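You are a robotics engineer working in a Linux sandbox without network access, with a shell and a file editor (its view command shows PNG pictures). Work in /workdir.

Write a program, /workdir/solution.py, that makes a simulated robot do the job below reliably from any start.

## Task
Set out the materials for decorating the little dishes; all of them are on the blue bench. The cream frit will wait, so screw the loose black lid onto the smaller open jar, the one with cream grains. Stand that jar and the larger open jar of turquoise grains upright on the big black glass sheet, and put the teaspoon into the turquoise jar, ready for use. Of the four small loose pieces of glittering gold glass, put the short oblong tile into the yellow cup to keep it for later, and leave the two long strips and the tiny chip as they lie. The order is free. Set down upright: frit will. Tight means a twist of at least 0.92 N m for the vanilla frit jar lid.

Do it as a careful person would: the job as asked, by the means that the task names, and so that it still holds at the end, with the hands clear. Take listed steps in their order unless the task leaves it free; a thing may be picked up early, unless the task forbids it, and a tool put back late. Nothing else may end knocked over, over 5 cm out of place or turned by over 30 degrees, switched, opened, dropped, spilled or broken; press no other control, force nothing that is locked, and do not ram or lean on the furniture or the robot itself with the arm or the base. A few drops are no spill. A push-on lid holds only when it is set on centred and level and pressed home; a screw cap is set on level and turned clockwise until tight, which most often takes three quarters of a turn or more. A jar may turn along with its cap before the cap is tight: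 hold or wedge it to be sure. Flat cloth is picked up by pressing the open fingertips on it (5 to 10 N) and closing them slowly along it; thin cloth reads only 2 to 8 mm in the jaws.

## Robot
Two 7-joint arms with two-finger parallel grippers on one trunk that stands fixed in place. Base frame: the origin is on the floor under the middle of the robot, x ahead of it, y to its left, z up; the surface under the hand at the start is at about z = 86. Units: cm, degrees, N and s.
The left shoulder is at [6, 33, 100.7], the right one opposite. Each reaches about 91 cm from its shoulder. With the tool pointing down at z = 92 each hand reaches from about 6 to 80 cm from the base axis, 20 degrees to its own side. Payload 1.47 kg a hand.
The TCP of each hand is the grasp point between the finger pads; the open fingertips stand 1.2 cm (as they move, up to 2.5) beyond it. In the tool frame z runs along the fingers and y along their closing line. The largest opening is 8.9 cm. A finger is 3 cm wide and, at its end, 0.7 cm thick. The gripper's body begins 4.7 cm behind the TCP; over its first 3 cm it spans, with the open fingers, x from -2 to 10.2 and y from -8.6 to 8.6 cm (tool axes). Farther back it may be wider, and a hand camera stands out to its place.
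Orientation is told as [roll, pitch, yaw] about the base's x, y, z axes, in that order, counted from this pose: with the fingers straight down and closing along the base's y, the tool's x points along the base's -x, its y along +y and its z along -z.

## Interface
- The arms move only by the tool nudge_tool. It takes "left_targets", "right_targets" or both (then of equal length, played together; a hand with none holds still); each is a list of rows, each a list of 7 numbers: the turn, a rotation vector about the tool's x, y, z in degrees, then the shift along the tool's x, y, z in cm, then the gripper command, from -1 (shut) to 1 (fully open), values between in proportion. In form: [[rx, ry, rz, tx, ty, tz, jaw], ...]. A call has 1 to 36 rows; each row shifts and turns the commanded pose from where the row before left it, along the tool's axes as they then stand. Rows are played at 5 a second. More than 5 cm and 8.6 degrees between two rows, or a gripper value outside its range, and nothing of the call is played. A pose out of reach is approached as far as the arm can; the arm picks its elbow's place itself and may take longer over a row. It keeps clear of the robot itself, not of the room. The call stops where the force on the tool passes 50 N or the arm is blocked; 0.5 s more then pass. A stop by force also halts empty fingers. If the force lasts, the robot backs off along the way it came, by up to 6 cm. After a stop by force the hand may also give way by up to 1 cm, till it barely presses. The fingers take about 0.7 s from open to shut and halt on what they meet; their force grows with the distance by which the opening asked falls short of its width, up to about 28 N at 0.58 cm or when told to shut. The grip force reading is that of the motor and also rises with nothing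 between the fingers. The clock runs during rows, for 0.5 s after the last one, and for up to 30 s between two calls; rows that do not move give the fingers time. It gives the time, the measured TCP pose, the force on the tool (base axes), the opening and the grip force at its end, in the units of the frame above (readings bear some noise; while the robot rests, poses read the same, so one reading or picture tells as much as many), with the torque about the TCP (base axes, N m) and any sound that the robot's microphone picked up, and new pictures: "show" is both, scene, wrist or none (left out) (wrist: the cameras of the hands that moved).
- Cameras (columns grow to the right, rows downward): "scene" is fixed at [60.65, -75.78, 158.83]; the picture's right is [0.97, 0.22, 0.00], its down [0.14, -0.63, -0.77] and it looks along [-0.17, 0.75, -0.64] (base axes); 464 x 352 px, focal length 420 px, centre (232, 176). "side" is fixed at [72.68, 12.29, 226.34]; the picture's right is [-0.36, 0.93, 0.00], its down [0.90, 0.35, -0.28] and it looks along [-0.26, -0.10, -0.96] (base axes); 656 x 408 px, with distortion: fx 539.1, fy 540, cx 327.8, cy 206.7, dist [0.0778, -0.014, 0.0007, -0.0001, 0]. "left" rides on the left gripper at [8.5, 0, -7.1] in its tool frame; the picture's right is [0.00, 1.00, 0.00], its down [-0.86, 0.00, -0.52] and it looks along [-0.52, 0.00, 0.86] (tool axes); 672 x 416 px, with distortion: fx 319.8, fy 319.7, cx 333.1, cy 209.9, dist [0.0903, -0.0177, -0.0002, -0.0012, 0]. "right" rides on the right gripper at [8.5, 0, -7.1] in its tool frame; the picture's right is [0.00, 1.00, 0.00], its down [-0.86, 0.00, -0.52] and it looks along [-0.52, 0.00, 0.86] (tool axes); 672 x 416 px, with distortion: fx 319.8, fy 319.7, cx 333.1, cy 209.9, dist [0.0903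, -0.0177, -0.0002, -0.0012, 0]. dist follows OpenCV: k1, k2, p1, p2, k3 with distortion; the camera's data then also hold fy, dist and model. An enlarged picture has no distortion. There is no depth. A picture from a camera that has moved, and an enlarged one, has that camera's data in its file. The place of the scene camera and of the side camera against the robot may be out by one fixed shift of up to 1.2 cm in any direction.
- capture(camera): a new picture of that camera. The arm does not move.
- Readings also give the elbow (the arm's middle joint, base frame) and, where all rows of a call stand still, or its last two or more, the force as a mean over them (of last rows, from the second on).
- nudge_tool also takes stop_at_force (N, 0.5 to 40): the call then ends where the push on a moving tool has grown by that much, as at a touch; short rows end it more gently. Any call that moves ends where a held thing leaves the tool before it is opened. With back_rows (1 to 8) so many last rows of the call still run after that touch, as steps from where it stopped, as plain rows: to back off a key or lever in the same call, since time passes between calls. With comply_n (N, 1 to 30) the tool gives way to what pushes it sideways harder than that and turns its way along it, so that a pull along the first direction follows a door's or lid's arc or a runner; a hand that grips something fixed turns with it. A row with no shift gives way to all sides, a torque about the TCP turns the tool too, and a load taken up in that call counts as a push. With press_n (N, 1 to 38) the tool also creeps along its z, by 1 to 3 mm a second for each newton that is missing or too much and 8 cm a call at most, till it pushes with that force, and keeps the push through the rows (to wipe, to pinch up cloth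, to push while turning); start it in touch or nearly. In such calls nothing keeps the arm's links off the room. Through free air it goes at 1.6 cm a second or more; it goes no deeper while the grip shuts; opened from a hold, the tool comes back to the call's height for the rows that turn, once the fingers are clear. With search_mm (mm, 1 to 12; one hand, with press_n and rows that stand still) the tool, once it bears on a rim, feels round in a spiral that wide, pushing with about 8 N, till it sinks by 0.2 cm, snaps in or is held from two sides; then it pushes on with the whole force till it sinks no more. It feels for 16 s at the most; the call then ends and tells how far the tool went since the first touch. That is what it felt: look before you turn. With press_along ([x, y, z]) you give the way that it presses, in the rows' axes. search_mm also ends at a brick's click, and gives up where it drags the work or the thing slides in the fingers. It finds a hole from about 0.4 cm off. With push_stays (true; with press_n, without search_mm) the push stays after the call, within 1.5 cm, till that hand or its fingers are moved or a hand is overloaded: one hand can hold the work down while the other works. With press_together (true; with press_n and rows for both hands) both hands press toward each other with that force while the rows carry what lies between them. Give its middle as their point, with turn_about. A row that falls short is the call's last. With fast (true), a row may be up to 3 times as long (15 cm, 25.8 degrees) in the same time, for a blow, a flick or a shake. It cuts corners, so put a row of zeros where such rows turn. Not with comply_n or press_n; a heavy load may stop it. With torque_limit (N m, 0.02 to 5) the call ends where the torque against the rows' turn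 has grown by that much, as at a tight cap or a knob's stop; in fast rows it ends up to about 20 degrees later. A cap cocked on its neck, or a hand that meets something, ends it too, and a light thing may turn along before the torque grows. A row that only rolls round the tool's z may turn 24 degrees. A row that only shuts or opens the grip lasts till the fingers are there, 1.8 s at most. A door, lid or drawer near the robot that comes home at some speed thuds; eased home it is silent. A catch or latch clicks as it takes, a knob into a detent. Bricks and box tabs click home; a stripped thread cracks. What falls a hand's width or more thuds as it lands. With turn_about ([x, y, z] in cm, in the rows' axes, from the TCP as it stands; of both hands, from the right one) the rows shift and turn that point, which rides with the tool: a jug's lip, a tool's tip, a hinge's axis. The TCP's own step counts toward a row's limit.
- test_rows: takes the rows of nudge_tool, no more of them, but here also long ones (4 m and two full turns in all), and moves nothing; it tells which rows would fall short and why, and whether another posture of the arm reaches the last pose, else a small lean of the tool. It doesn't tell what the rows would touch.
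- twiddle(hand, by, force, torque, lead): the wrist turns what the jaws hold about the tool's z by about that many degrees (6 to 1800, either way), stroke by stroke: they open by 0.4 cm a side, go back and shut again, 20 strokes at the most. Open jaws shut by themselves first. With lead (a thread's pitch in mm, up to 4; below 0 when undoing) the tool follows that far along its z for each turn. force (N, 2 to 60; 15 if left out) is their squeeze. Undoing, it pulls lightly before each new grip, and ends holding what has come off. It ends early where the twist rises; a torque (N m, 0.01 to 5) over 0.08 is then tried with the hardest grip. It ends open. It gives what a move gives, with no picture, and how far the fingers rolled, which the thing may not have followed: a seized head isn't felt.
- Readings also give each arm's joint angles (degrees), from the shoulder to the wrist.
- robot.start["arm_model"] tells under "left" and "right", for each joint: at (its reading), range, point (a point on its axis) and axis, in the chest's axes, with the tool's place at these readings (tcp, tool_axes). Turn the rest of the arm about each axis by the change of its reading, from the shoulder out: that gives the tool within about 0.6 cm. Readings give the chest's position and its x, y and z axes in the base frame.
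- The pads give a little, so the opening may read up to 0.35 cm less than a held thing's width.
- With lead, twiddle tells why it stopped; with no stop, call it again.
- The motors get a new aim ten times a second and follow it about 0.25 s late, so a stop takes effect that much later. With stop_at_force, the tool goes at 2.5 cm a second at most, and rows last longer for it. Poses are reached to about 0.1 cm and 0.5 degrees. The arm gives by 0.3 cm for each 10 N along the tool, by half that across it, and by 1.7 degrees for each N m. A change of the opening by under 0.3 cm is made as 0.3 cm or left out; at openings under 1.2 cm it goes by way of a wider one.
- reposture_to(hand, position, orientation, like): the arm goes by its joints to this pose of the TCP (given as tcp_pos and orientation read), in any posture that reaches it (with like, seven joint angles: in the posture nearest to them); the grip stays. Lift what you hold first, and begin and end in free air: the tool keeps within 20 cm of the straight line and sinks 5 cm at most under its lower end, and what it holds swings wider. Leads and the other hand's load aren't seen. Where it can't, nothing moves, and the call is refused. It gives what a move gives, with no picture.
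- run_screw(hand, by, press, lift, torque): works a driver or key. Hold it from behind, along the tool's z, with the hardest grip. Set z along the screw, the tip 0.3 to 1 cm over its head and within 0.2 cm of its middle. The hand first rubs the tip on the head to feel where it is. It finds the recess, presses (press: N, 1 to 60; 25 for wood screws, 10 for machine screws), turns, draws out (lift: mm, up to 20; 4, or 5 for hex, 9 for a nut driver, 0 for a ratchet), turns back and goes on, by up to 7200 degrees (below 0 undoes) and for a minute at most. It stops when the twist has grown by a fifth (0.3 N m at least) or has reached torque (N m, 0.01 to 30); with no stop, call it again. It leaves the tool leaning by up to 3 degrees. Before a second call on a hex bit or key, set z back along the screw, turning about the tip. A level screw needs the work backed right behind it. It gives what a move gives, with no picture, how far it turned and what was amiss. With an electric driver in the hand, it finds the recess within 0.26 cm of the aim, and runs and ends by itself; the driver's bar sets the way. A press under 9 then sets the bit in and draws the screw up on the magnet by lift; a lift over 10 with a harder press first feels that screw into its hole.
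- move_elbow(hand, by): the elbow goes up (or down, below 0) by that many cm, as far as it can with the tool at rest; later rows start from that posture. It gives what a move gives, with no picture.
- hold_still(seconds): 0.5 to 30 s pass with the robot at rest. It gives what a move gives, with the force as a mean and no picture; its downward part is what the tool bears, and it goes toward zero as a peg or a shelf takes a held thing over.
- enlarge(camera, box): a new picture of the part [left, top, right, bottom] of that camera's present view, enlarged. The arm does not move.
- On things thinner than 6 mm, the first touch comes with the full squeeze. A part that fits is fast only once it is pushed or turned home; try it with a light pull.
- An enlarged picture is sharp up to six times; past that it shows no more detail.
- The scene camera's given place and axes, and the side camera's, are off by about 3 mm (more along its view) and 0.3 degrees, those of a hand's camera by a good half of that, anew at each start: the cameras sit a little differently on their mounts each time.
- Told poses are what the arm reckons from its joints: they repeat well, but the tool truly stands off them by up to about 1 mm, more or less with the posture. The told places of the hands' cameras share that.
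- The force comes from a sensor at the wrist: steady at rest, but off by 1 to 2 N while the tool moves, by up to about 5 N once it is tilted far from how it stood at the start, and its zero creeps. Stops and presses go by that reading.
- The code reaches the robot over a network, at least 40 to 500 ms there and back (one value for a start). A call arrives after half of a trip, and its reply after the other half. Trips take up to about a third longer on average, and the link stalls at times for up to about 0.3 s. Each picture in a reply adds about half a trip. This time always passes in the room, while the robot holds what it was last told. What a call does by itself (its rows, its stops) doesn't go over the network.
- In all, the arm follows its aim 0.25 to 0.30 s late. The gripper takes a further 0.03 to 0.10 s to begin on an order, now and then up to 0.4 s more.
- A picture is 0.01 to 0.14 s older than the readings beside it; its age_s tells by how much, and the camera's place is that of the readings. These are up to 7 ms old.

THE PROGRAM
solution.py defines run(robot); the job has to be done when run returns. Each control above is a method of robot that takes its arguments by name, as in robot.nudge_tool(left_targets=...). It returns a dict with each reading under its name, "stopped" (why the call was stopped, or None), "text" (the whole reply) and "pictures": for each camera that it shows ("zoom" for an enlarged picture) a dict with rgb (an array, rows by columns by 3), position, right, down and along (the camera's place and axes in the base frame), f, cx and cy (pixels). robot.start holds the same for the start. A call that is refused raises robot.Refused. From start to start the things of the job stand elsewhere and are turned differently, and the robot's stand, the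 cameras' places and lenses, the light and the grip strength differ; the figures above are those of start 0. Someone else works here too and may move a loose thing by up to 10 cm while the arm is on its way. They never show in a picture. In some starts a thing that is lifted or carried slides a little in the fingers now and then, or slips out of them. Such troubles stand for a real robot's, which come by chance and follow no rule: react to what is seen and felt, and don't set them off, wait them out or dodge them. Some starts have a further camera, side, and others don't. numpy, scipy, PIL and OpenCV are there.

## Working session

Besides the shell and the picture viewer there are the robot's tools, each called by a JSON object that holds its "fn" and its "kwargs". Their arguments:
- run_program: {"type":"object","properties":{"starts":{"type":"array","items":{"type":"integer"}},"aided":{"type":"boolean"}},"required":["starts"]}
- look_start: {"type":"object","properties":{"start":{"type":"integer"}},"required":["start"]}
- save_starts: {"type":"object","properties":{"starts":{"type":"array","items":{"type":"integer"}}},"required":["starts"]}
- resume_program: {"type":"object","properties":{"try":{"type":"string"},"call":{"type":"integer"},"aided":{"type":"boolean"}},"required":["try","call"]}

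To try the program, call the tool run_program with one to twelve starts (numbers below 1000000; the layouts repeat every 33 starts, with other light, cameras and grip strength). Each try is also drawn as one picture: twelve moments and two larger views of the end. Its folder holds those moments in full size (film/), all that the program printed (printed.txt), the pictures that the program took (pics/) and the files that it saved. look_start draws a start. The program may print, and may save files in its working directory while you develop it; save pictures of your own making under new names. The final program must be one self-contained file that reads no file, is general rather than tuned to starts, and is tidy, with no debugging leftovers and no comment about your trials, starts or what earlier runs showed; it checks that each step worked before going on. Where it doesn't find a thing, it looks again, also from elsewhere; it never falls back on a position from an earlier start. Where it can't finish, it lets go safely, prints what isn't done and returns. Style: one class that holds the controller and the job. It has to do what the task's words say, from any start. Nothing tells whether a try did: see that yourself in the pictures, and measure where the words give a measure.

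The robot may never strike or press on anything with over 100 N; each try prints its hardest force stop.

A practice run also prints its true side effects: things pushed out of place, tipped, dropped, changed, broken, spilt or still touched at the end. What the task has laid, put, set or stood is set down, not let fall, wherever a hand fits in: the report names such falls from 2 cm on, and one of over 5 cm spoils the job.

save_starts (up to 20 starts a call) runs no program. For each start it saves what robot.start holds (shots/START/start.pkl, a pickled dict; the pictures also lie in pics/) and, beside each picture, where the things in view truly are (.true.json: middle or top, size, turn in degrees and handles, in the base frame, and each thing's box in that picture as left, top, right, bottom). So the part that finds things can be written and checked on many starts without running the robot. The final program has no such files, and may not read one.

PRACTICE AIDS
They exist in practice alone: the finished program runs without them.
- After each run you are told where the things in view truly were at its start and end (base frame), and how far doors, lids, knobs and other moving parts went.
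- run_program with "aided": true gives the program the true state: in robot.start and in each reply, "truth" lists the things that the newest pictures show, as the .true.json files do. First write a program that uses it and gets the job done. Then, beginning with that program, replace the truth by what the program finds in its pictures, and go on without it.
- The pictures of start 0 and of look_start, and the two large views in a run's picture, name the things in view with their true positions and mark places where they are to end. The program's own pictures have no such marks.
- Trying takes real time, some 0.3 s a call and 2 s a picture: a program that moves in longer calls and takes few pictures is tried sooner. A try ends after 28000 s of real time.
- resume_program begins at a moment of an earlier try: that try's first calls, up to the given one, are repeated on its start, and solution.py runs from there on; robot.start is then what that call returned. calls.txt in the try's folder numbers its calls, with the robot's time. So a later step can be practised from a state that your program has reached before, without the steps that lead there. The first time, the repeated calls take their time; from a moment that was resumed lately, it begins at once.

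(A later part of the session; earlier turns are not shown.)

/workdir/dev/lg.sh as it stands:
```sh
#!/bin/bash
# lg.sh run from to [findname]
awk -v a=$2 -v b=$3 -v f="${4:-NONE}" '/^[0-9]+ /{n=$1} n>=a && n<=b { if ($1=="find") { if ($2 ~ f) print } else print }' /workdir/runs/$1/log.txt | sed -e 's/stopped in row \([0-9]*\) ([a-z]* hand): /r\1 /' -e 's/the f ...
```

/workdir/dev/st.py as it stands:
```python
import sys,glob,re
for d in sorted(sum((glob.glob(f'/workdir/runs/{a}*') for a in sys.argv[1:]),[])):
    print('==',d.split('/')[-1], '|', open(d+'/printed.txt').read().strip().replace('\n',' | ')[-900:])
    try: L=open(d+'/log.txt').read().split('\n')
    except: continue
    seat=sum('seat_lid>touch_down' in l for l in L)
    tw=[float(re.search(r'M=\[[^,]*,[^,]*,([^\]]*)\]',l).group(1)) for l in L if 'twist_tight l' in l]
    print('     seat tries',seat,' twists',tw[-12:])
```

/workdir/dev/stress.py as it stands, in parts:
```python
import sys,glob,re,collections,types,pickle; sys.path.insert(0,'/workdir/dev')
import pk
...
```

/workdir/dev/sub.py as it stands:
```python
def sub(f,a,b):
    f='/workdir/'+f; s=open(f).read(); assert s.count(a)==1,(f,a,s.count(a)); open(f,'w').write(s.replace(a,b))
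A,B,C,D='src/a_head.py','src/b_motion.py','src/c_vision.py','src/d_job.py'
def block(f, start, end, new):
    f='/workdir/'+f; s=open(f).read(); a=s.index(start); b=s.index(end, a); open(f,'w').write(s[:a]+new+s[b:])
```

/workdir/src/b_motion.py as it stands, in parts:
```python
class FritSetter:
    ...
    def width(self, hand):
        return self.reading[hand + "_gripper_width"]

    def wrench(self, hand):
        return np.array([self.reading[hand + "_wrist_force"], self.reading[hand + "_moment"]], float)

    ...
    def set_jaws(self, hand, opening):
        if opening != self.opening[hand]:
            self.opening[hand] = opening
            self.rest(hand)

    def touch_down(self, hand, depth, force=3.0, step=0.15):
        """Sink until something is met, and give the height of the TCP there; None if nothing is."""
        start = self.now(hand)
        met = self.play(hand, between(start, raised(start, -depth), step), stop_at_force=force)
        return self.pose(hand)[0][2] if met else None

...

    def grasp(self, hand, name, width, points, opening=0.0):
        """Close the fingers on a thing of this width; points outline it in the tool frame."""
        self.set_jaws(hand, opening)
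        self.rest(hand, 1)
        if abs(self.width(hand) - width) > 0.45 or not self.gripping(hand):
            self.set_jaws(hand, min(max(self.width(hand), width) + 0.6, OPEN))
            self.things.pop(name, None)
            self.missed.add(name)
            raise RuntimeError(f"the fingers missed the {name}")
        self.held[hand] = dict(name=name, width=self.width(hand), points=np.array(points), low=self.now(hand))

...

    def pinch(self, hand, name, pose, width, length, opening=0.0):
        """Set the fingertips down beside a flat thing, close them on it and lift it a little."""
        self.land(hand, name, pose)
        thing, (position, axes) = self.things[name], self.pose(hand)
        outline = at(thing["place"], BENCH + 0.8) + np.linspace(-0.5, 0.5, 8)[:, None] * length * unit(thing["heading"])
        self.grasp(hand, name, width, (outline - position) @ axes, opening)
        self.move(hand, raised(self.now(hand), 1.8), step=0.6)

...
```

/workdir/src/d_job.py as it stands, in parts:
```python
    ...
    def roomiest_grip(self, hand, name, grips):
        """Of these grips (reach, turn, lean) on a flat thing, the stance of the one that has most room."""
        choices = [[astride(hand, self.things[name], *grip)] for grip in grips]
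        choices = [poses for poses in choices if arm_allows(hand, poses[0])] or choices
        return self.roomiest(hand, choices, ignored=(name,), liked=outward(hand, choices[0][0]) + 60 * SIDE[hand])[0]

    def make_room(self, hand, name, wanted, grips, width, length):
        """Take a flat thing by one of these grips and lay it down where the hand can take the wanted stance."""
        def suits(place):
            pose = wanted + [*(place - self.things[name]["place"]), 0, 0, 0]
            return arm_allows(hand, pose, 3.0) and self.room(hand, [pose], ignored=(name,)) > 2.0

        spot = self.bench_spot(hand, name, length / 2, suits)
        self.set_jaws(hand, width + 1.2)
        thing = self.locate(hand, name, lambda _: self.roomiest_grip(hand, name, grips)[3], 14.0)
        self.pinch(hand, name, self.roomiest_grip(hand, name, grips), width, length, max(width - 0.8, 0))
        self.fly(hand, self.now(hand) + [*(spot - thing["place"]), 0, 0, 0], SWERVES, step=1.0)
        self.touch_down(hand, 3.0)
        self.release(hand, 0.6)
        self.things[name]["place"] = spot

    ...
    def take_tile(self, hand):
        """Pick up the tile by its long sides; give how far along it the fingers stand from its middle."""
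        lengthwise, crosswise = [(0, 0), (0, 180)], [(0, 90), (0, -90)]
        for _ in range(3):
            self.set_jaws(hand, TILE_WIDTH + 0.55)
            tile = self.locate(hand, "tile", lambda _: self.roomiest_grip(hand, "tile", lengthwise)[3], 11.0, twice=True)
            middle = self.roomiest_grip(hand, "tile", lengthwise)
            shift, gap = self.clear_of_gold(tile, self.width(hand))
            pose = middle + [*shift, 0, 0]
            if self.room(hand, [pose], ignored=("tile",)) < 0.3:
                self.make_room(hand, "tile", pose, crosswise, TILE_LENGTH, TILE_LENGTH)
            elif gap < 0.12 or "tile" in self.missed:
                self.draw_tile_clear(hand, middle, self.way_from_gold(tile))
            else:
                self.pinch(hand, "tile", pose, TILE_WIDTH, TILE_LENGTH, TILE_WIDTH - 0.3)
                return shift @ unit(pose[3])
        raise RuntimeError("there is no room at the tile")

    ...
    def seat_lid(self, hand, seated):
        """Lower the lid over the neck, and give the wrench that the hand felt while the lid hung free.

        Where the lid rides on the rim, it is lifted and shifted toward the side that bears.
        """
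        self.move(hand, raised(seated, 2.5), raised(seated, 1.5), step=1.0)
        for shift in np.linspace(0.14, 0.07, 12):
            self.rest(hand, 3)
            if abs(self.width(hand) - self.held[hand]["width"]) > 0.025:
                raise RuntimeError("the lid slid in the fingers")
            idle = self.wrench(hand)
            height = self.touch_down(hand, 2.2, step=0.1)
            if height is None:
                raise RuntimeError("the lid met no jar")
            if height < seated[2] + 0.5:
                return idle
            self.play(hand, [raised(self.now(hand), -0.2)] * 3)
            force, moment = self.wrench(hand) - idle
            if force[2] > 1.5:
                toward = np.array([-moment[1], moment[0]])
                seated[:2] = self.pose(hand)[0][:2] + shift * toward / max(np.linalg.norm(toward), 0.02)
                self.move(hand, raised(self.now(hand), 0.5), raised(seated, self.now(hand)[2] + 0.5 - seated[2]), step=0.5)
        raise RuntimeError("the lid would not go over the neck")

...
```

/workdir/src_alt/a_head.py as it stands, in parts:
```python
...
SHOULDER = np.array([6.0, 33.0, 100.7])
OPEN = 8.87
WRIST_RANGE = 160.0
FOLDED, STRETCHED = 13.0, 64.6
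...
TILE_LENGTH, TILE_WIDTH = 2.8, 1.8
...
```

```bash
cd /workdir; cp -r src src_030; cat > /tmp/e1.py <<'EOF'
import sys
sys.path.insert(0, "/workdir/dev")
from sub import *
sub(B, '''    def grasp(self, hand, name, width, points, opening=0.0):
        """Close the fingers on a thing of this width; points outline it in the tool frame."""
        self.set_jaws(hand, opening)
''', '''    def grasp(self, hand, name, width, points, squeeze=FULL_SQUEEZE):
        """Close the fingers on a thing of this width; points outline it in the tool frame.

        They are asked for no more than the squeeze, so that they do not shove a thing that slips out of them.
        """
        self.set_jaws(hand, max(width - squeeze, 0.0))
''')
sub(B, '''    def pinch(self, hand, name, pose, width, length, opening=0.0):''', '''    def pinch(self, hand, name, pose, width, length, squeeze=FULL_SQUEEZE):''')
sub(B, '''(outline - position) @ axes, opening)''', '''(outline - position) @ axes, squeeze)''')
sub(D, '''self.roomiest_grip(hand, name, grips), width, length, max(width - 0.8, 0))''', '''self.roomiest_grip(hand, name, grips), width, length)''')
sub(D, '''TILE_WIDTH, TILE_LENGTH, TILE_WIDTH - 0.3)''', '''TILE_WIDTH, TILE_LENGTH, squeeze=0.3)''')
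sub(A, '''OPEN = 8.87
''', '''OPEN, FULL_SQUEEZE = 8.87, 0.85
''')
sub(D, '''            if abs(self.width(hand) - self.held[hand]["width"]) > 0.025:
                raise RuntimeError("the lid slid in the fingers")
            idle = self.wrench(hand)
            height = self.touch_down(hand, 2.2, step=0.1)
            if height is None:
                raise RuntimeError("the lid met no jar")
''', '''            if abs(self.width(hand) - self.held[hand]["width"]) > 0.025:
                raise RuntimeError("the lid slid in the fingers")
            idle = self.wrench(hand)
            height = self.touch_down(hand, 2.2, step=0.1)
            if height is None or height > seated[2] + 1.35:
                raise RuntimeError("the lid did not meet the jar at the height of its rim")
''')
EOF
python3 /tmp/e1.py; cat dev/build.sh; dev/build.sh dev; diff -r src src_030 | head -60
```

```text
#!/bin/bash
cd /workdir
cat src/a_head.py src/b_motion.py src/c_vision.py src/d_job.py > solution.py
[ "$1" = dev ] && cat dev/trace.py >> solution.py
[ -n "$2" ] && cat $2 >> solution.py
python3 -c "import ast;ast.parse(open('solution.py').read())" && wc -l solution.py
1307 solution.py
diff -r src/a_head.py src_030/a_head.py
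16c16
< OPEN, FULL_SQUEEZE = 8.87, 0.85
---
> OPEN = 8.87
diff -r src/b_motion.py src_030/b_motion.py
193,198c193,195
<     def grasp(self, hand, name, width, points, squeeze=FULL_SQUEEZE):
<         """Close the fingers on a thing of this width; points outline it in the tool frame.
< 
<         They are asked for no more than the squeeze, so that they do not shove a thing that slips out of them.
<         """
<         self.set_jaws(hand, max(width - squeeze, 0.0))
---
>     def grasp(self, hand, name, width, points, opening=0.0):
>         """Close the fingers on a thing of this width; points outline it in the tool frame."""
>         self.set_jaws(hand, opening)
215c212
<     def pinch(self, hand, name, pose, width, length, squeeze=FULL_SQUEEZE):
---
>     def pinch(self, hand, name, pose, width, length, opening=0.0):
220c217
<         self.grasp(hand, name, width, (outline - position) @ axes, squeeze)
---
>         self.grasp(hand, name, width, (outline - position) @ axes, opening)
diff -r src/d_job.py src_030/d_job.py
130c130
<         self.pinch(hand, name, self.roomiest_grip(hand, name, grips), width, length)
---
>         self.pinch(hand, name, self.roomiest_grip(hand, name, grips), width, length, max(width - 0.8, 0))
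168c168
<                 self.pinch(hand, "tile", pose, TILE_WIDTH, TILE_LENGTH, squeeze=0.3)
---
>                 self.pinch(hand, "tile", pose, TILE_WIDTH, TILE_LENGTH, TILE_WIDTH - 0.3)
361,362c361,362
<             if height is None or height > seated[2] + 1.35:
<                 raise RuntimeError("the lid did not meet the jar at the height of its rim")
---
>             if height is None:
>                 raise RuntimeError("the lid met no jar")
```

{"fn": "run_program", "kwargs": {"starts": [133,162,127,125,117,108]}}

```text
start 133: the program ran to its end; ended at 533 s after 209 calls; force stops 0; side effects: none; picture: runs/031_start133/film.png
truly, at the start (base frame, cm): dichroic glass tile middle [66.3, 13.7, 86.4], turned -123.0 degrees; frit cup middle [38.6, 40.0, 88.8], turned 88.0 degrees; vanilla frit jar middle [35.0, 3.8, 90.5], turned -54.0 degrees; big black glass sheet middle [66.4, -0.7, 86.1], turned -90.0 degrees; turquoise frit jar middle [40.7, -19.1, 91.5], turned 102.0 degrees; teaspoon middle [38.2, -33.1, 86.7], turned 136.0 degrees; vanilla frit jar lid middle [41.0, 14.0, 86.8], turned -90.0 degrees
truly, at the end (base frame, cm): dichroic glass tile middle [39.0, 40.1, 86.5], turned -119.0 degrees; frit cup middle [38.7, 40.0, 88.8], turned 88.0 degrees; vanilla frit jar middle [59.1, 5.2, 90.8], turned -135.0 degrees; big black glass sheet middle [66.4, -0.7, 86.1], turned -90.0 degrees; turquoise frit jar middle [58.6, -15.1, 91.8], turned 98.0 degrees; teaspoon middle [59.8, -16.8, 95.0], turned 131.0 degrees; vanilla frit jar lid middle [59.1, 5.2, 94.9], turned -58.0 degrees; wide dichroic glass strip middle [63.5, 12.9, 86.4], turned 129.0 degrees; small dichroic glass chip middle [66.3, 11.7,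 86.4], turned 167.0 degrees; thin dichroic glass strip middle [67.5, 11.5, 86.4], turned 45.0 degrees; big white glass sheet middle [77.6, -12.9, 86.4], turned -90.0 degrees; long clear glass sheet middle [85.9, 20.7, 86.4], turned 53.0 degrees; narrow glue brush middle [92.5, 0.1, 86.4], turned -92.0 degrees; fused white glass blank middle [57.2, -70.5, 86.3], turned -92.0 degrees; black glass square middle [58.5, -57.5, 86.1], turned -89.0 degrees; wide wash brush middle [96.5, 12.1, 86.4], turned -88.0 degrees
Setback in put_spoon: the spoon slipped out of the fingers
Setback in start_lid: the lid slid in the fingers
Setback in start_lid: the lid slid in the fingers
The job is done.

start 162: the program ran to its end; ended at 428 s after 184 calls; force stops 0; side effects: none; picture: runs/031_start162/film.png
truly, at the start (base frame, cm): dichroic glass tile middle [66.3, 13.7, 86.4], turned -123.0 degrees; frit cup middle [36.2, 33.6, 88.8], turned 29.0 degrees; vanilla frit jar middle [32.5, -17.0, 90.5], turned -75.0 degrees; big black glass sheet middle [66.4, -0.7, 86.1], turned -90.0 degrees; turquoise frit jar middle [44.7, -18.8, 91.5], turned 95.0 degrees; teaspoon middle [34.0, -36.1, 86.7], turned -13.0 degrees; vanilla frit jar lid middle [41.0, 14.0, 86.8], turned -90.0 degrees; wide dichroic glass strip middle [63.5, 12.9, 86.4], turned 129.0 degrees; small dichroic glass chip middle [66.3, 11.7, 86.4], turned 166.0 degrees; thin dichroic glass strip middle [67.5, 11.5, 86.4], turned 45.0 degrees
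truly, at the end (base frame, cm): dichroic glass tile middle [36.0, 33.1, 86.5], turned -117.0 degrees; frit cup middle [36.3, 33.7, 88.8], turned 29.0 degrees; vanilla frit jar middle [59.3, 4.7, 90.8], turned -166.0 degrees; big black glass sheet middle [66.4, -0.7, 86.1], turned -90.0 degrees; turquoise frit jar middle [59.1, -13.5, 91.8], turned 95.0 degrees; teaspoon middle [58.6, -12.0, 94.3], turned -79.0 degrees; vanilla frit jar lid middle [59.3, 4.7, 94.9], turned -83.0 degrees; wide dichroic glass strip middle [63.5, 12.9, 86.4], turned 129.0 degrees; small dichroic glass chip middle [66.3, 11.7, 86.4], turned 166.0 degrees; thin dichroic glass strip middle [67.5, 11.5, 86.4], turned 45.0 degrees; big white glass sheet middle [77.6, -12.9, 86.4], turned -90.0 degrees; long clear glass sheet middle [85.9, 20.7, 86.4], turned 53.0 degrees; narrow glue brush middle [92.5, 0.1, 86.4], turned -92.0 degrees; fused white glass blank middle [57.2, -70.5, 86.3], turned -92.0 degrees; black glass square middle [58.5, -57.5, 86.1], turned -89.0 degrees; wide wash brush middle [96.5, 12.1, 86.4], turned -88.0 degrees
truly, parts that move: kiln power switch turns from -13 (shut) to 13 (open) degrees: -13 at the start, -13 to -13 on the way, -13 at the end
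Setback in put_spoon: the spoon slipped out of the fingers
Setback in stand_cream: the closed jar slipped out of the fingers
The job is done.

start 127: the program ran to its end; ended at 488 s after 187 calls; force stops 0; side effects: none; picture: runs/031_start127/film.png
truly, at the start (base frame, cm): dichroic glass tile middle [66.3, 13.7, 86.4], turned -123.0 degrees; frit cup middle [47.9, 3.0, 88.8], turned -25.0 degrees; vanilla frit jar middle [28.8, 11.8, 90.5], turned -57.0 degrees; big black glass sheet middle [66.4, -0.7, 86.1], turned -90.0 degrees; turquoise frit jar middle [47.3, -19.7, 91.5], turned 83.0 degrees; teaspoon middle [34.1, -16.8, 86.7], turned -59.0 degrees; vanilla frit jar lid middle [41.0, 14.0, 86.8], turned -90.0 degrees
truly, at the end (base frame, cm): dichroic glass tile middle [48.1, 3.6, 86.5], turned -126.0 degrees; frit cup middle [47.8, 3.1, 88.8], turned -25.0 degrees; vanilla frit jar middle [60.9, 3.0, 90.8], turned -151.0 degrees; big black glass sheet middle [66.4, -0.7, 86.1], turned -90.0 degrees; turquoise frit jar middle [58.9, -12.6, 91.8], turned 84.0 degrees; teaspoon middle [58.1, -10.7, 95.1], turned -73.0 degrees; vanilla frit jar lid middle [60.9, 3.0, 94.9], turned -36.0 degrees; wide dichroic glass strip middle [63.5, 12.9, 86.4], turned 129.0 degrees; small dichroic glass chip middle [66.3, 11.7, 86.4], turned 166.0 degrees; thin dichroic glass strip middle [67.5, 11.5, 86.4], turned 45.0 degrees; big white glass sheet middle [77.6, -12.9, 86.4], turned -90.0 degrees; long clear glass sheet middle [85.9, 20.7, 86.4], turned 53.0 degrees; narrow glue brush middle [92.5, 0.1, 86.4], turned -92.0 degrees; fused white glass blank middle [57.2, -70.5, 86.3], turned -92.0 degrees; black glass square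 middle [58.5, -57.5, 86.1], turned -89.0 degrees; wide wash brush middle [96.5, 12.1, 86.4], turned -88.0 degrees
Setback in stand_turquoise: the turquoise jar slipped out of the fingers
Setback in start_lid: the lid slid in the fingers
The job is done.

start 125: the program ran to its end; ended at 432 s after 169 calls; force stops 0; side effects: none; picture: runs/031_start125/film.png
truly, at the start (base frame, cm): dichroic glass tile middle [71.3, 13.7, 86.4], turned -123.0 degrees; frit cup middle [46.1, 36.5, 88.8], turned -117.0 degrees; vanilla frit jar middle [50.5, 0.6, 90.5], turned 44.0 degrees; big black glass sheet middle [71.4, -0.7, 86.1], turned -90.0 degrees; turquoise frit jar middle [37.3, -14.3, 91.5], turned -69.0 degrees; teaspoon middle [51.7, -50.9, 86.7], turned -73.0 degrees; vanilla frit jar lid middle [46.0, 14.0, 86.8], turned -90.0 degrees
truly, at the end (base frame, cm): dichroic glass tile middle [46.2, 36.2, 86.5], turned -124.0 degrees; frit cup middle [46.2, 36.5, 88.8], turned -117.0 degrees; vanilla frit jar middle [64.4, 4.5, 90.8], turned -55.0 degrees; big black glass sheet middle [71.4, -0.7, 86.1], turned -90.0 degrees; turquoise frit jar middle [63.7, -15.1, 91.8], turned -69.0 degrees; teaspoon middle [63.1, -13.4, 95.0], turned -70.0 degrees; vanilla frit jar lid middle [64.4, 4.5, 94.9], turned -87.0 degrees; wide dichroic glass strip middle [68.5, 12.9, 86.4], turned 129.0 degrees; small dichroic glass chip middle [71.3, 11.7, 86.4], turned 166.0 degrees; thin dichroic glass strip middle [72.5, 11.5, 86.4], turned 45.0 degrees; big white glass sheet middle [82.6, -12.9, 86.4], turned -90.0 degrees; long clear glass sheet middle [90.9, 20.7, 86.4], turned 53.0 degrees; narrow glue brush middle [97.5, 0.1, 86.4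], turned -92.0 degrees; fused white glass blank middle [62.2, -70.5, 86.3], turned -92.0 degrees; black glass square middle [63.5, -57.5, 86.1], turned -89.0 degrees; white glass square middle [63.5, -33.5, 86.1], turned -88.0 degrees
truly, parts that move: kitchen scale tare button slides from 0 (shut) to 2 (open) mm: -0 at the start, -0 to -0 on the way, -0 at the end
Setback in put_spoon: the spoon slipped out of the fingers
The job is done.

start 117: the program ran to its end; ended at 388 s after 157 calls; force stops 0; side effects: none; picture: runs/031_start117/film.png
truly, at the start (base frame, cm): dichroic glass tile middle [66.3, 13.7, 86.4], turned -123.0 degrees; frit cup middle [28.1, 32.5, 88.8], turned -82.0 degrees; vanilla frit jar middle [32.5, -1.8, 90.5], turned -54.0 degrees; big black glass sheet middle [66.4, -0.7, 86.1], turned -90.0 degrees; turquoise frit jar middle [29.8, -15.0, 91.5], turned 79.0 degrees; teaspoon middle [45.8, -27.9, 86.7], turned -30.0 degrees; vanilla frit jar lid middle [41.0, 14.0, 86.8], turned -90.0 degrees
truly, at the end (base frame, cm): dichroic glass tile middle [28.5, 32.9, 86.5], turned -120.0 degrees; frit cup middle [28.2, 32.5, 88.8], turned -83.0 degrees; vanilla frit jar middle [59.2, 4.5, 90.8], turned -167.0 degrees; big black glass sheet middle [66.4, -0.7, 86.1], turned -90.0 degrees; turquoise frit jar middle [59.3, -15.6, 91.8], turned 79.0 degrees; teaspoon middle [58.5, -13.8, 95.1], turned -73.0 degrees; vanilla frit jar lid middle [59.2, 4.5, 94.9], turned -103.0 degrees; wide dichroic glass strip middle [63.5, 12.9, 86.4], turned 129.0 degrees; small dichroic glass chip middle [66.3, 11.7, 86.4], turned 166.0 degrees; thin dichroic glass strip middle [67.5, 11.5, 86.4], turned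 45.0 degrees; big white glass sheet middle [77.6, -12.9, 86.4], turned -90.0 degrees; long clear glass sheet middle [85.9, 20.7, 86.4], turned 53.0 degrees; narrow glue brush middle [92.5, 0.1, 86.4], turned -92.0 degrees; fused white glass blank middle [57.2, -70.5, 86.3], turned -92.0 degrees; black glass square middle [58.5, -57.5, 86.1], turned -89.0 degrees; wide wash brush middle [96.5, 12.1, 86.4], turned -88.0 degrees
truly, parts that move: kiln power switch turns from -13 (shut) to 13 (open) degrees: -13 at the start, -13 to -13 on the way, -13 at the end
The job is done.

start 108: the program ran to its end; ended at 384 s after 153 calls; force stops 0; side effects: none; picture: runs/031_start108/film.png
truly, at the start (base frame, cm): dichroic glass tile middle [66.3, 13.7, 86.4], turned -123.0 degrees; frit cup middle [52.2, 26.1, 88.8], turned -70.0 degrees; vanilla frit jar middle [30.7, 1.2, 90.5], turned 74.0 degrees; big black glass sheet middle [66.4, -0.7, 86.1], turned -90.0 degrees; turquoise frit jar middle [41.9, -17.1, 91.5], turned 37.0 degrees; teaspoon middle [43.6, -51.1, 86.7], turned -76.0 degrees; vanilla frit jar lid middle [41.0, 14.0, 86.8], turned -90.0 degrees; wide dichroic glass strip middle [63.5, 12.9, 86.4], turned 129.0 degrees
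truly, at the end (base frame, cm): dichroic glass tile middle [52.1, 25.9, 86.5], turned -119.0 degrees; frit cup middle [52.2, 26.1, 88.8], turned -70.0 degrees; vanilla frit jar middle [59.4, 5.0, 90.8], turned -44.0 degrees; big black glass sheet middle [66.4, -0.7, 86.1], turned -90.0 degrees; turquoise frit jar middle [58.8, -14.3, 91.8], turned 38.0 degrees; teaspoon middle [57.9, -12.4, 95.1], turned -55.0 degrees; vanilla frit jar lid middle [59.4, 5.0, 94.9], turned -108.0 degrees; wide dichroic glass strip middle [63.5, 12.9, 86.4], turned 129.0 degrees; small dichroic glass chip middle [66.3, 11.7, 86.4], turned 166.0 degrees; thin dichroic glass strip middle [67.5, 11.5, 86.4], turned 45.0 degrees; big white glass sheet middle [77.6, -12.9, 86.4], turned -90.0 degrees; long clear glass sheet middle [85.9, 20.7, 86.4], turned 53.0 degrees; narrow glue brush middle [92.5, 0.1, 86.4], turned -92.0 degrees; fused white glass blank middle [57.2, -70.5, 86.3], turned -92.0 degrees; black glass square middle [58.5, -57.5, 86.1], turned -89.0 degrees; wide wash brush middle [96.5, 12.1, 86.4], turned -88.0 degrees
truly, parts that move: kitchen scale tare button slides from 0 (shut) to 2 (open) mm: -0 at the start, -0 to -0 on the way, -0 at the end
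The job is done.
```

```bash
cd /workdir; python3 dev/st.py 031; for s in 162 127; do n=$(grep "stand_.*held thing left" runs/031_start$s/log.txt | head -1 | cut -d' ' -f1); W=200 dev/lg.sh 031_start$s $((n-3)) $((n+12)) 'jar'; echo; done
```

```text
== 031_start108 | The job is done.
     seat tries 1  twists [0.06, 0.06, 0.05, 0.06, -0.01, 0.05, 0.04, 0.16, 0.6, -0.01, 0.81, 1.14]
== 031_start117 | The job is done.
     seat tries 2  twists [0.06, 0.06, 0.05, 0.06, 0.0, 0.06, 0.06, 0.38, 0.76, 0.0, 1.02, 1.17]
== 031_start125 | Setback in put_spoon: the spoon slipped out of the fingers | The job is done.
     seat tries 2  twists [0.03, 0.03, 0.02, 0.04, -0.02, 0.21, 0.74, 1.17]
== 031_start127 | Setback in stand_turquoise: the turquoise jar slipped out of the fingers | Setback in start_lid: the lid slid in the fingers | The job is done.
     seat tries 2  twists [0.05, 0.04, 0.05, 0.05, 0.0, 0.16, 1.03, 1.16]
== 031_start133 | Setback in put_spoon: the spoon slipped out of the fingers | Setback in start_lid: the lid slid in the fingers | Setback in start_lid: the lid slid in the fingers | The job is done.
     seat tries 2  twists [0.05, 0.07, 0.05, 0.35, 0.0, 0.82, 0.92, 1.18]
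== 031_start162 | Setback in put_spoon: the spoon slipped out of the fingers | Setback in stand_cream: the closed jar slipped out of the fingers | The job is done.
     seat tries 1  twists [0.04, 0.05, 0.07, 0.0, 0.06, 0.08, 0.65, -0.01, 1.07, 1.14]
160 380.2 take_round>grasp>set_jaws l n2 p=[32.26,-17.15,96.11] o=[0.0,0.0,-2.2] F=[-0.3,0.6,2.9] M=[0.05,0.0,0.0] w=6.64 g=27.3 q7=-118 
161 381.0 carry>take_round>grasp l n1 p=[32.26,-17.15,96.11] o=[0.0,0.0,-2.2] F=[-0.2,0.7,3.0] M=[0.02,0.01,0.0] w=6.64 g=27.3 q7=-118 
162 382.4 stand_cream>carry l n4 p=[32.28,-17.23,97.83] o=[0.0,0.1,-2.2] F=[0.0,-0.2,-1.9] M=[0.05,0.01,0.01] w=6.64 g=27.4 q7=-118 
163 384.2 stand_cream>carry>fly l n36 p=[35.0,-14.99,97.82] o=[-0.2,0.0,-2.1] F=[-0.1,-0.5,0.2] M=[0.09,-0.01,0.02] w=5.88 g=0.0 q7=-122 STOP r6 the held thing left the tool; the commanded pose is now
164 385.8 carry>fly>check_hold r n0 p=[36.01,-62.03,120.04] o=[-0.1,0.1,45.0] F=[0.2,-0.1,0.6] M=[0.01,0.03,0.0] w=8.88 g=0.1 q7=93 
FREE HANDS
165 387.6 freed>free_hands>withdraw l n6 p=[34.98,-14.97,107.05] o=[-0.2,-0.1,-2.2] F=[-0.1,-0.4,0.3] M=[0.08,-0.01,0.0] w=5.88 g=0.1 q7=-122 
166 388.6 take_turn>to_viewpoint>fly r n2 p=[36.01,-62.04,120.04] o=[-0.1,0.1,45.0] F=[0.1,-0.1,0.6] M=[0.02,0.03,0.0] w=8.88 g=0.1 q7=93 
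167 390.0 stand_cream>set_jaws l n2 p=[34.98,-14.96,107.0] o=[-0.1,-0.1,-2.2] F=[-0.2,-0.3,0.4] M=[0.06,-0.02,0.0] w=8.88 g=0.0 q7=-122 
168 392.8 surveys>to_viewpoint>fly l n11 p=[34.95,12.05,127.03] o=[0.0,0.0,-0.2] F=[-0.1,-0.2,0.5] M=[0.04,0.0,0.02] w=8.88 g=0.1 q7=-144 
169 stand_cream>free_spots>surveys CAP 
170 394.5 carry>take_round>set_jaws l n2 p=[34.96,12.04,127.02] o=[0.1,0.0,-0.2] F=[0.0,-0.3,0.4] M=[0.05,0.01,0.01] w=8.48 g=0.1 q7=-144 
171 397.5 L>s>fly l n11 p=[33.61,-15.43,105.36] o=[0.1,0.1,-0.2] F=[0.2,-0.3,0.2] M=[0.07,0.03,0.01] w=8.48 g=0.1 q7=-117 
172 take_round>L>s CAP 
173 400.2 stand_cream>carry>take_round l n9 p=[33.84,-15.55,98.31] o=[0.1,0.1,-0.2] F=[0.0,-0.4,0.4] M=[0.07,0.0,0.01] w=8.48 g=0.1 q7=-118 
174 402.4 stand_cream>carry>take_round l n8 p=[33.79,-15.54,95.68] o=[0.1,0.1,-0.2] F=[-0.1,-0.4,0.2] M=[0.07,-0.02,0.01] w=8.48 g=0.1 q7=-118 
175 404.3 take_round>grasp>set_jaws l n2 p=[33.8,-15.52,95.72] o=[0.0,0.1,-0.2] F=[0.1,0.0,0.3] M=[0.04,0.01,0.01] w=6.64 g=27.4 q7=-118 

1 12.5 take_turn>to_viewpoint>fly r n36 p=[36.22,-54.96,120.16] o=[-0.2,-0.3,89.9] F=[0.5,0.0,0.3] M=[0.0,0.07,0.0] w=8.89 g=0.1 q7=59 
2 14.8 take_turn>to_viewpoint>fly r n7 p=[35.98,-62.07,119.84] o=[0.0,0.1,44.8] F=[0.0,0.1,0.1] M=[0.0,0.01,0.0] w=8.89 g=0.1 q7=93 
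3 16.4 keep_tile>set_jaws l n2 p=[34.87,17.76,127.27] o=[0.0,0.2,-0.1] F=[-0.2,-0.1,0.1] M=[0.01,-0.02,0.0] w=2.35 g=0.0 q7=-142 
4 20.5 L>s>fly l n16 p=[66.08,14.01,97.0] o=[0.1,0.1,56.3] F=[0.2,0.0,0.0] M=[-0.01,0.04,0.0] w=2.35 g=0.0 q7=-119 
5 take_tile>L>s CAP 
6 27.4 L>s>fly l n26 p=[66.29,13.84,97.1] o=[0.0,0.1,-122.8] F=[0.3,0.1,0.1] M=[-0.01,0.05,0.0] w=2.35 g=0.0 q7=52 
7 take_tile>L>s CAP 
8 30.9 take_tile>pinch>land l n9 p=[66.65,14.3,90.11] o=[0.0,0.1,-122.8] F=[0.0,0.0,0.2] M=[-0.01,0.01,0.01] w=2.35 g=0.1 q7=50 
9 32.4 take_tile>pinch>land l n3 p=[66.66,14.31,90.14] o=[0.0,0.1,-122.8] F=[0.0,0.1,0.2] M=[-0.01,0.01,0.0] w=2.35 g=0.0 q7=50 
10 35.6 pinch>land>touch_down l n17 p=[66.67,14.28,88.89] o=[0.0,0.1,-122.8] F=[0.4,0.0,0.4] M=[0.0,0.06,0.0] w=2.35 g=0.1 q7=49 STOP r12 touch
11 37.6 pinch>grasp>set_jaws l n2 p=[66.67,14.28,88.9] o=[0.0,0.1,-122.8] F=[0.3,0.0,-0.1] M=[0.0,0.05,0.0] w=1.8 g=8.0 q7=49 
12 38.7 take_tile>pinch>grasp l n1 p=[66.67,14.28,88.9] o=[0.0,0.1,-122.8] F=[0.2,-0.1,0.0] M=[0.01,0.04,0.0] w=1.8 g=7.8 q7=49 
```

```bash
cd /workdir; n=$(grep -n "FREE HANDS" runs/031_start127/log.txt | head -1 | cut -d: -f1); sed -n "$((n-8)),$((n+22))p" runs/031_start127/log.txt | cut -c1-210
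```

```text
        find turquoise jar {'place': [47.18, -20.05], 'score': 1.0}
35 101.2 stand_turquoise>carry>take_round r n7 p=[47.13,-19.89,100.07] o=[-0.1,0.1,-12.7] F=[-0.1,0.3,0.1] M=[-0.04,-0.02,0.01] w=8.4 g=0.1 q7=-147 
36 103.7 stand_turquoise>carry>take_round r n8 p=[47.12,-19.79,97.45] o=[-0.1,0.1,-12.7] F=[0.0,0.3,0.2] M=[-0.04,0.01,0.0] w=8.4 g=0.0 q7=-147 
37 105.9 take_round>grasp>set_jaws r n2 p=[47.11,-19.78,97.49] o=[-0.1,0.0,-12.6] F=[0.5,0.8,0.3] M=[-0.07,0.04,-0.01] w=6.56 g=28.0 q7=-147 
38 107.0 carry>take_round>grasp r n1 p=[47.11,-19.79,97.49] o=[-0.1,0.0,-12.6] F=[0.6,1.0,0.2] M=[-0.09,0.04,0.0] w=6.56 g=27.6 q7=-147 
39 108.7 stand_turquoise>carry r n4 p=[47.18,-19.79,99.22] o=[0.0,0.0,-12.6] F=[0.0,0.1,-4.7] M=[-0.01,0.02,0.0] w=6.56 g=28.1 q7=-147 
40 111.5 stand_turquoise>carry>fly r n24 p=[50.62,-17.54,99.29] o=[0.0,0.0,-12.6] F=[0.1,0.1,0.0] M=[0.0,0.02,-0.01] w=6.6 g=0.0 q7=-148 STOP stopped in row 9 (right hand): the force on the tool changed by as m
41 113.4 carry>fly>check_hold r n0 p=[50.6,-17.61,99.37] o=[0.3,-0.2,-12.6] F=[-0.2,-0.4,2.6] M=[0.09,-0.02,0.0] w=5.87 g=0.2 q7=-148 
FREE HANDS
42 115.5 freed>free_hands>withdraw r n6 p=[50.55,-17.61,106.97] o=[0.2,-0.1,-12.6] F=[0.2,0.4,0.2] M=[-0.03,0.03,0.0] w=5.87 g=0.0 q7=-148 
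43 116.8 take_turn>to_viewpoint>fly l n2 p=[36.0,62.05,120.0] o=[0.0,0.0,-45.3] F=[0.4,0.1,-0.1] M=[-0.02,0.07,0.0] w=1.32 g=0.0 q7=99 
44 118.2 stand_turquoise>set_jaws r n2 p=[50.55,-17.61,106.97] o=[0.2,-0.1,-12.6] F=[0.1,0.2,0.0] M=[0.0,0.01,-0.01] w=8.89 g=0.0 q7=-148 
45 121.0 surveys>to_viewpoint>fly r n9 p=[34.9,-12.07,126.97] o=[0.1,-0.1,-0.2] F=[0.1,0.2,0.3] M=[-0.01,0.03,0.0] w=8.89 g=0.0 q7=-143 
46 stand_turquoise>free_spots>surveys capture {'camera': 'right'} 
        find cream jar {'place': [28.45, 11.7], 'score': 0.57}
        find cup {'place': [47.59, 2.9], 'score': 0.88}
        find lid {'place': [40.62, 13.74], 'score': 0.9}
        find spoon {'place': [33.8, -17.2], 'heading': -58.39, 'score': 0.98}
        find turquoise jar {'place': [50.22, -17.72], 'score': 0.98}
47 125.7 carry>take_round>set_jaws r n2 p=[34.95,-12.08,126.93] o=[0.1,-0.1,-0.2] F=[0.0,0.3,0.0] M=[-0.04,0.01,-0.01] w=8.36 g=0.1 q7=-143 
48 128.4 locate>sight>fly r n9 p=[50.2,-17.78,105.16] o=[0.1,0.2,-11.1] F=[-0.1,0.2,0.1] M=[-0.02,-0.02,0.0] w=8.36 g=0.0 q7=-150 
49 take_round>locate>sight capture {'camera': 'right'} 
        find cup None
        find spoon None
        find turquoise jar {'place': [50.31, -17.6], 'score': 1.0}
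        find turquoise jar {'place': [50.31, -17.6], 'score': 1.0}
50 131.5 stand_turquoise>carry>take_round r n7 p=[50.24,-17.66,99.93] o=[0.1,0.2,-11.0] F=[-0.2,0.1,0.2] M=[0.0,-0.03,-0.01] w=8.36 g=0.1 q7=-150 
51 134.1 stand_turquoise>carry>take_round r n8 p=[50.23,-17.66,97.3] o=[0.1,0.2,-11.0] F=[0.0,0.2,0.3] M=[-0.04,0.0,-0.01] w=8.36 g=0.1 q7=-150 
52 135.5 take_round>grasp>set_jaws r n2 p=[50.23,-17.6,97.4] o=[0.3,0.1,-11.0] F=[-0.4,1.9,2.6] M=[0.04,-0.02,0.01] w=6.6 g=22.7 q7=-150 
53 136.7 carry>take_round>grasp r n1 p=[50.23,-17.62,97.41] o=[0.3,0.1,-11.0] F=[-0.3,1.9,2.7] M=[0.07,-0.02,0.0] w=6.6 g=22.2 q7=-150 
54 138.4 stand_turquoise>carry r n4 p=[50.26,-17.72,99.12] o=[0.1,0.2,-11.0] F=[0.1,0.0,-4.5] M=[0.0,0.04,-0.01] w=6.6 g=22.9 q7=-150 
```

```bash
cd /workdir; sed -i 's/OPEN, FULL_SQUEEZE = 8.87, 0.85/OPEN, FULL_SQUEEZE = 8.87, 1.1/' src/a_head.py; dev/build.sh dev
```

```text
1307 solution.py
```

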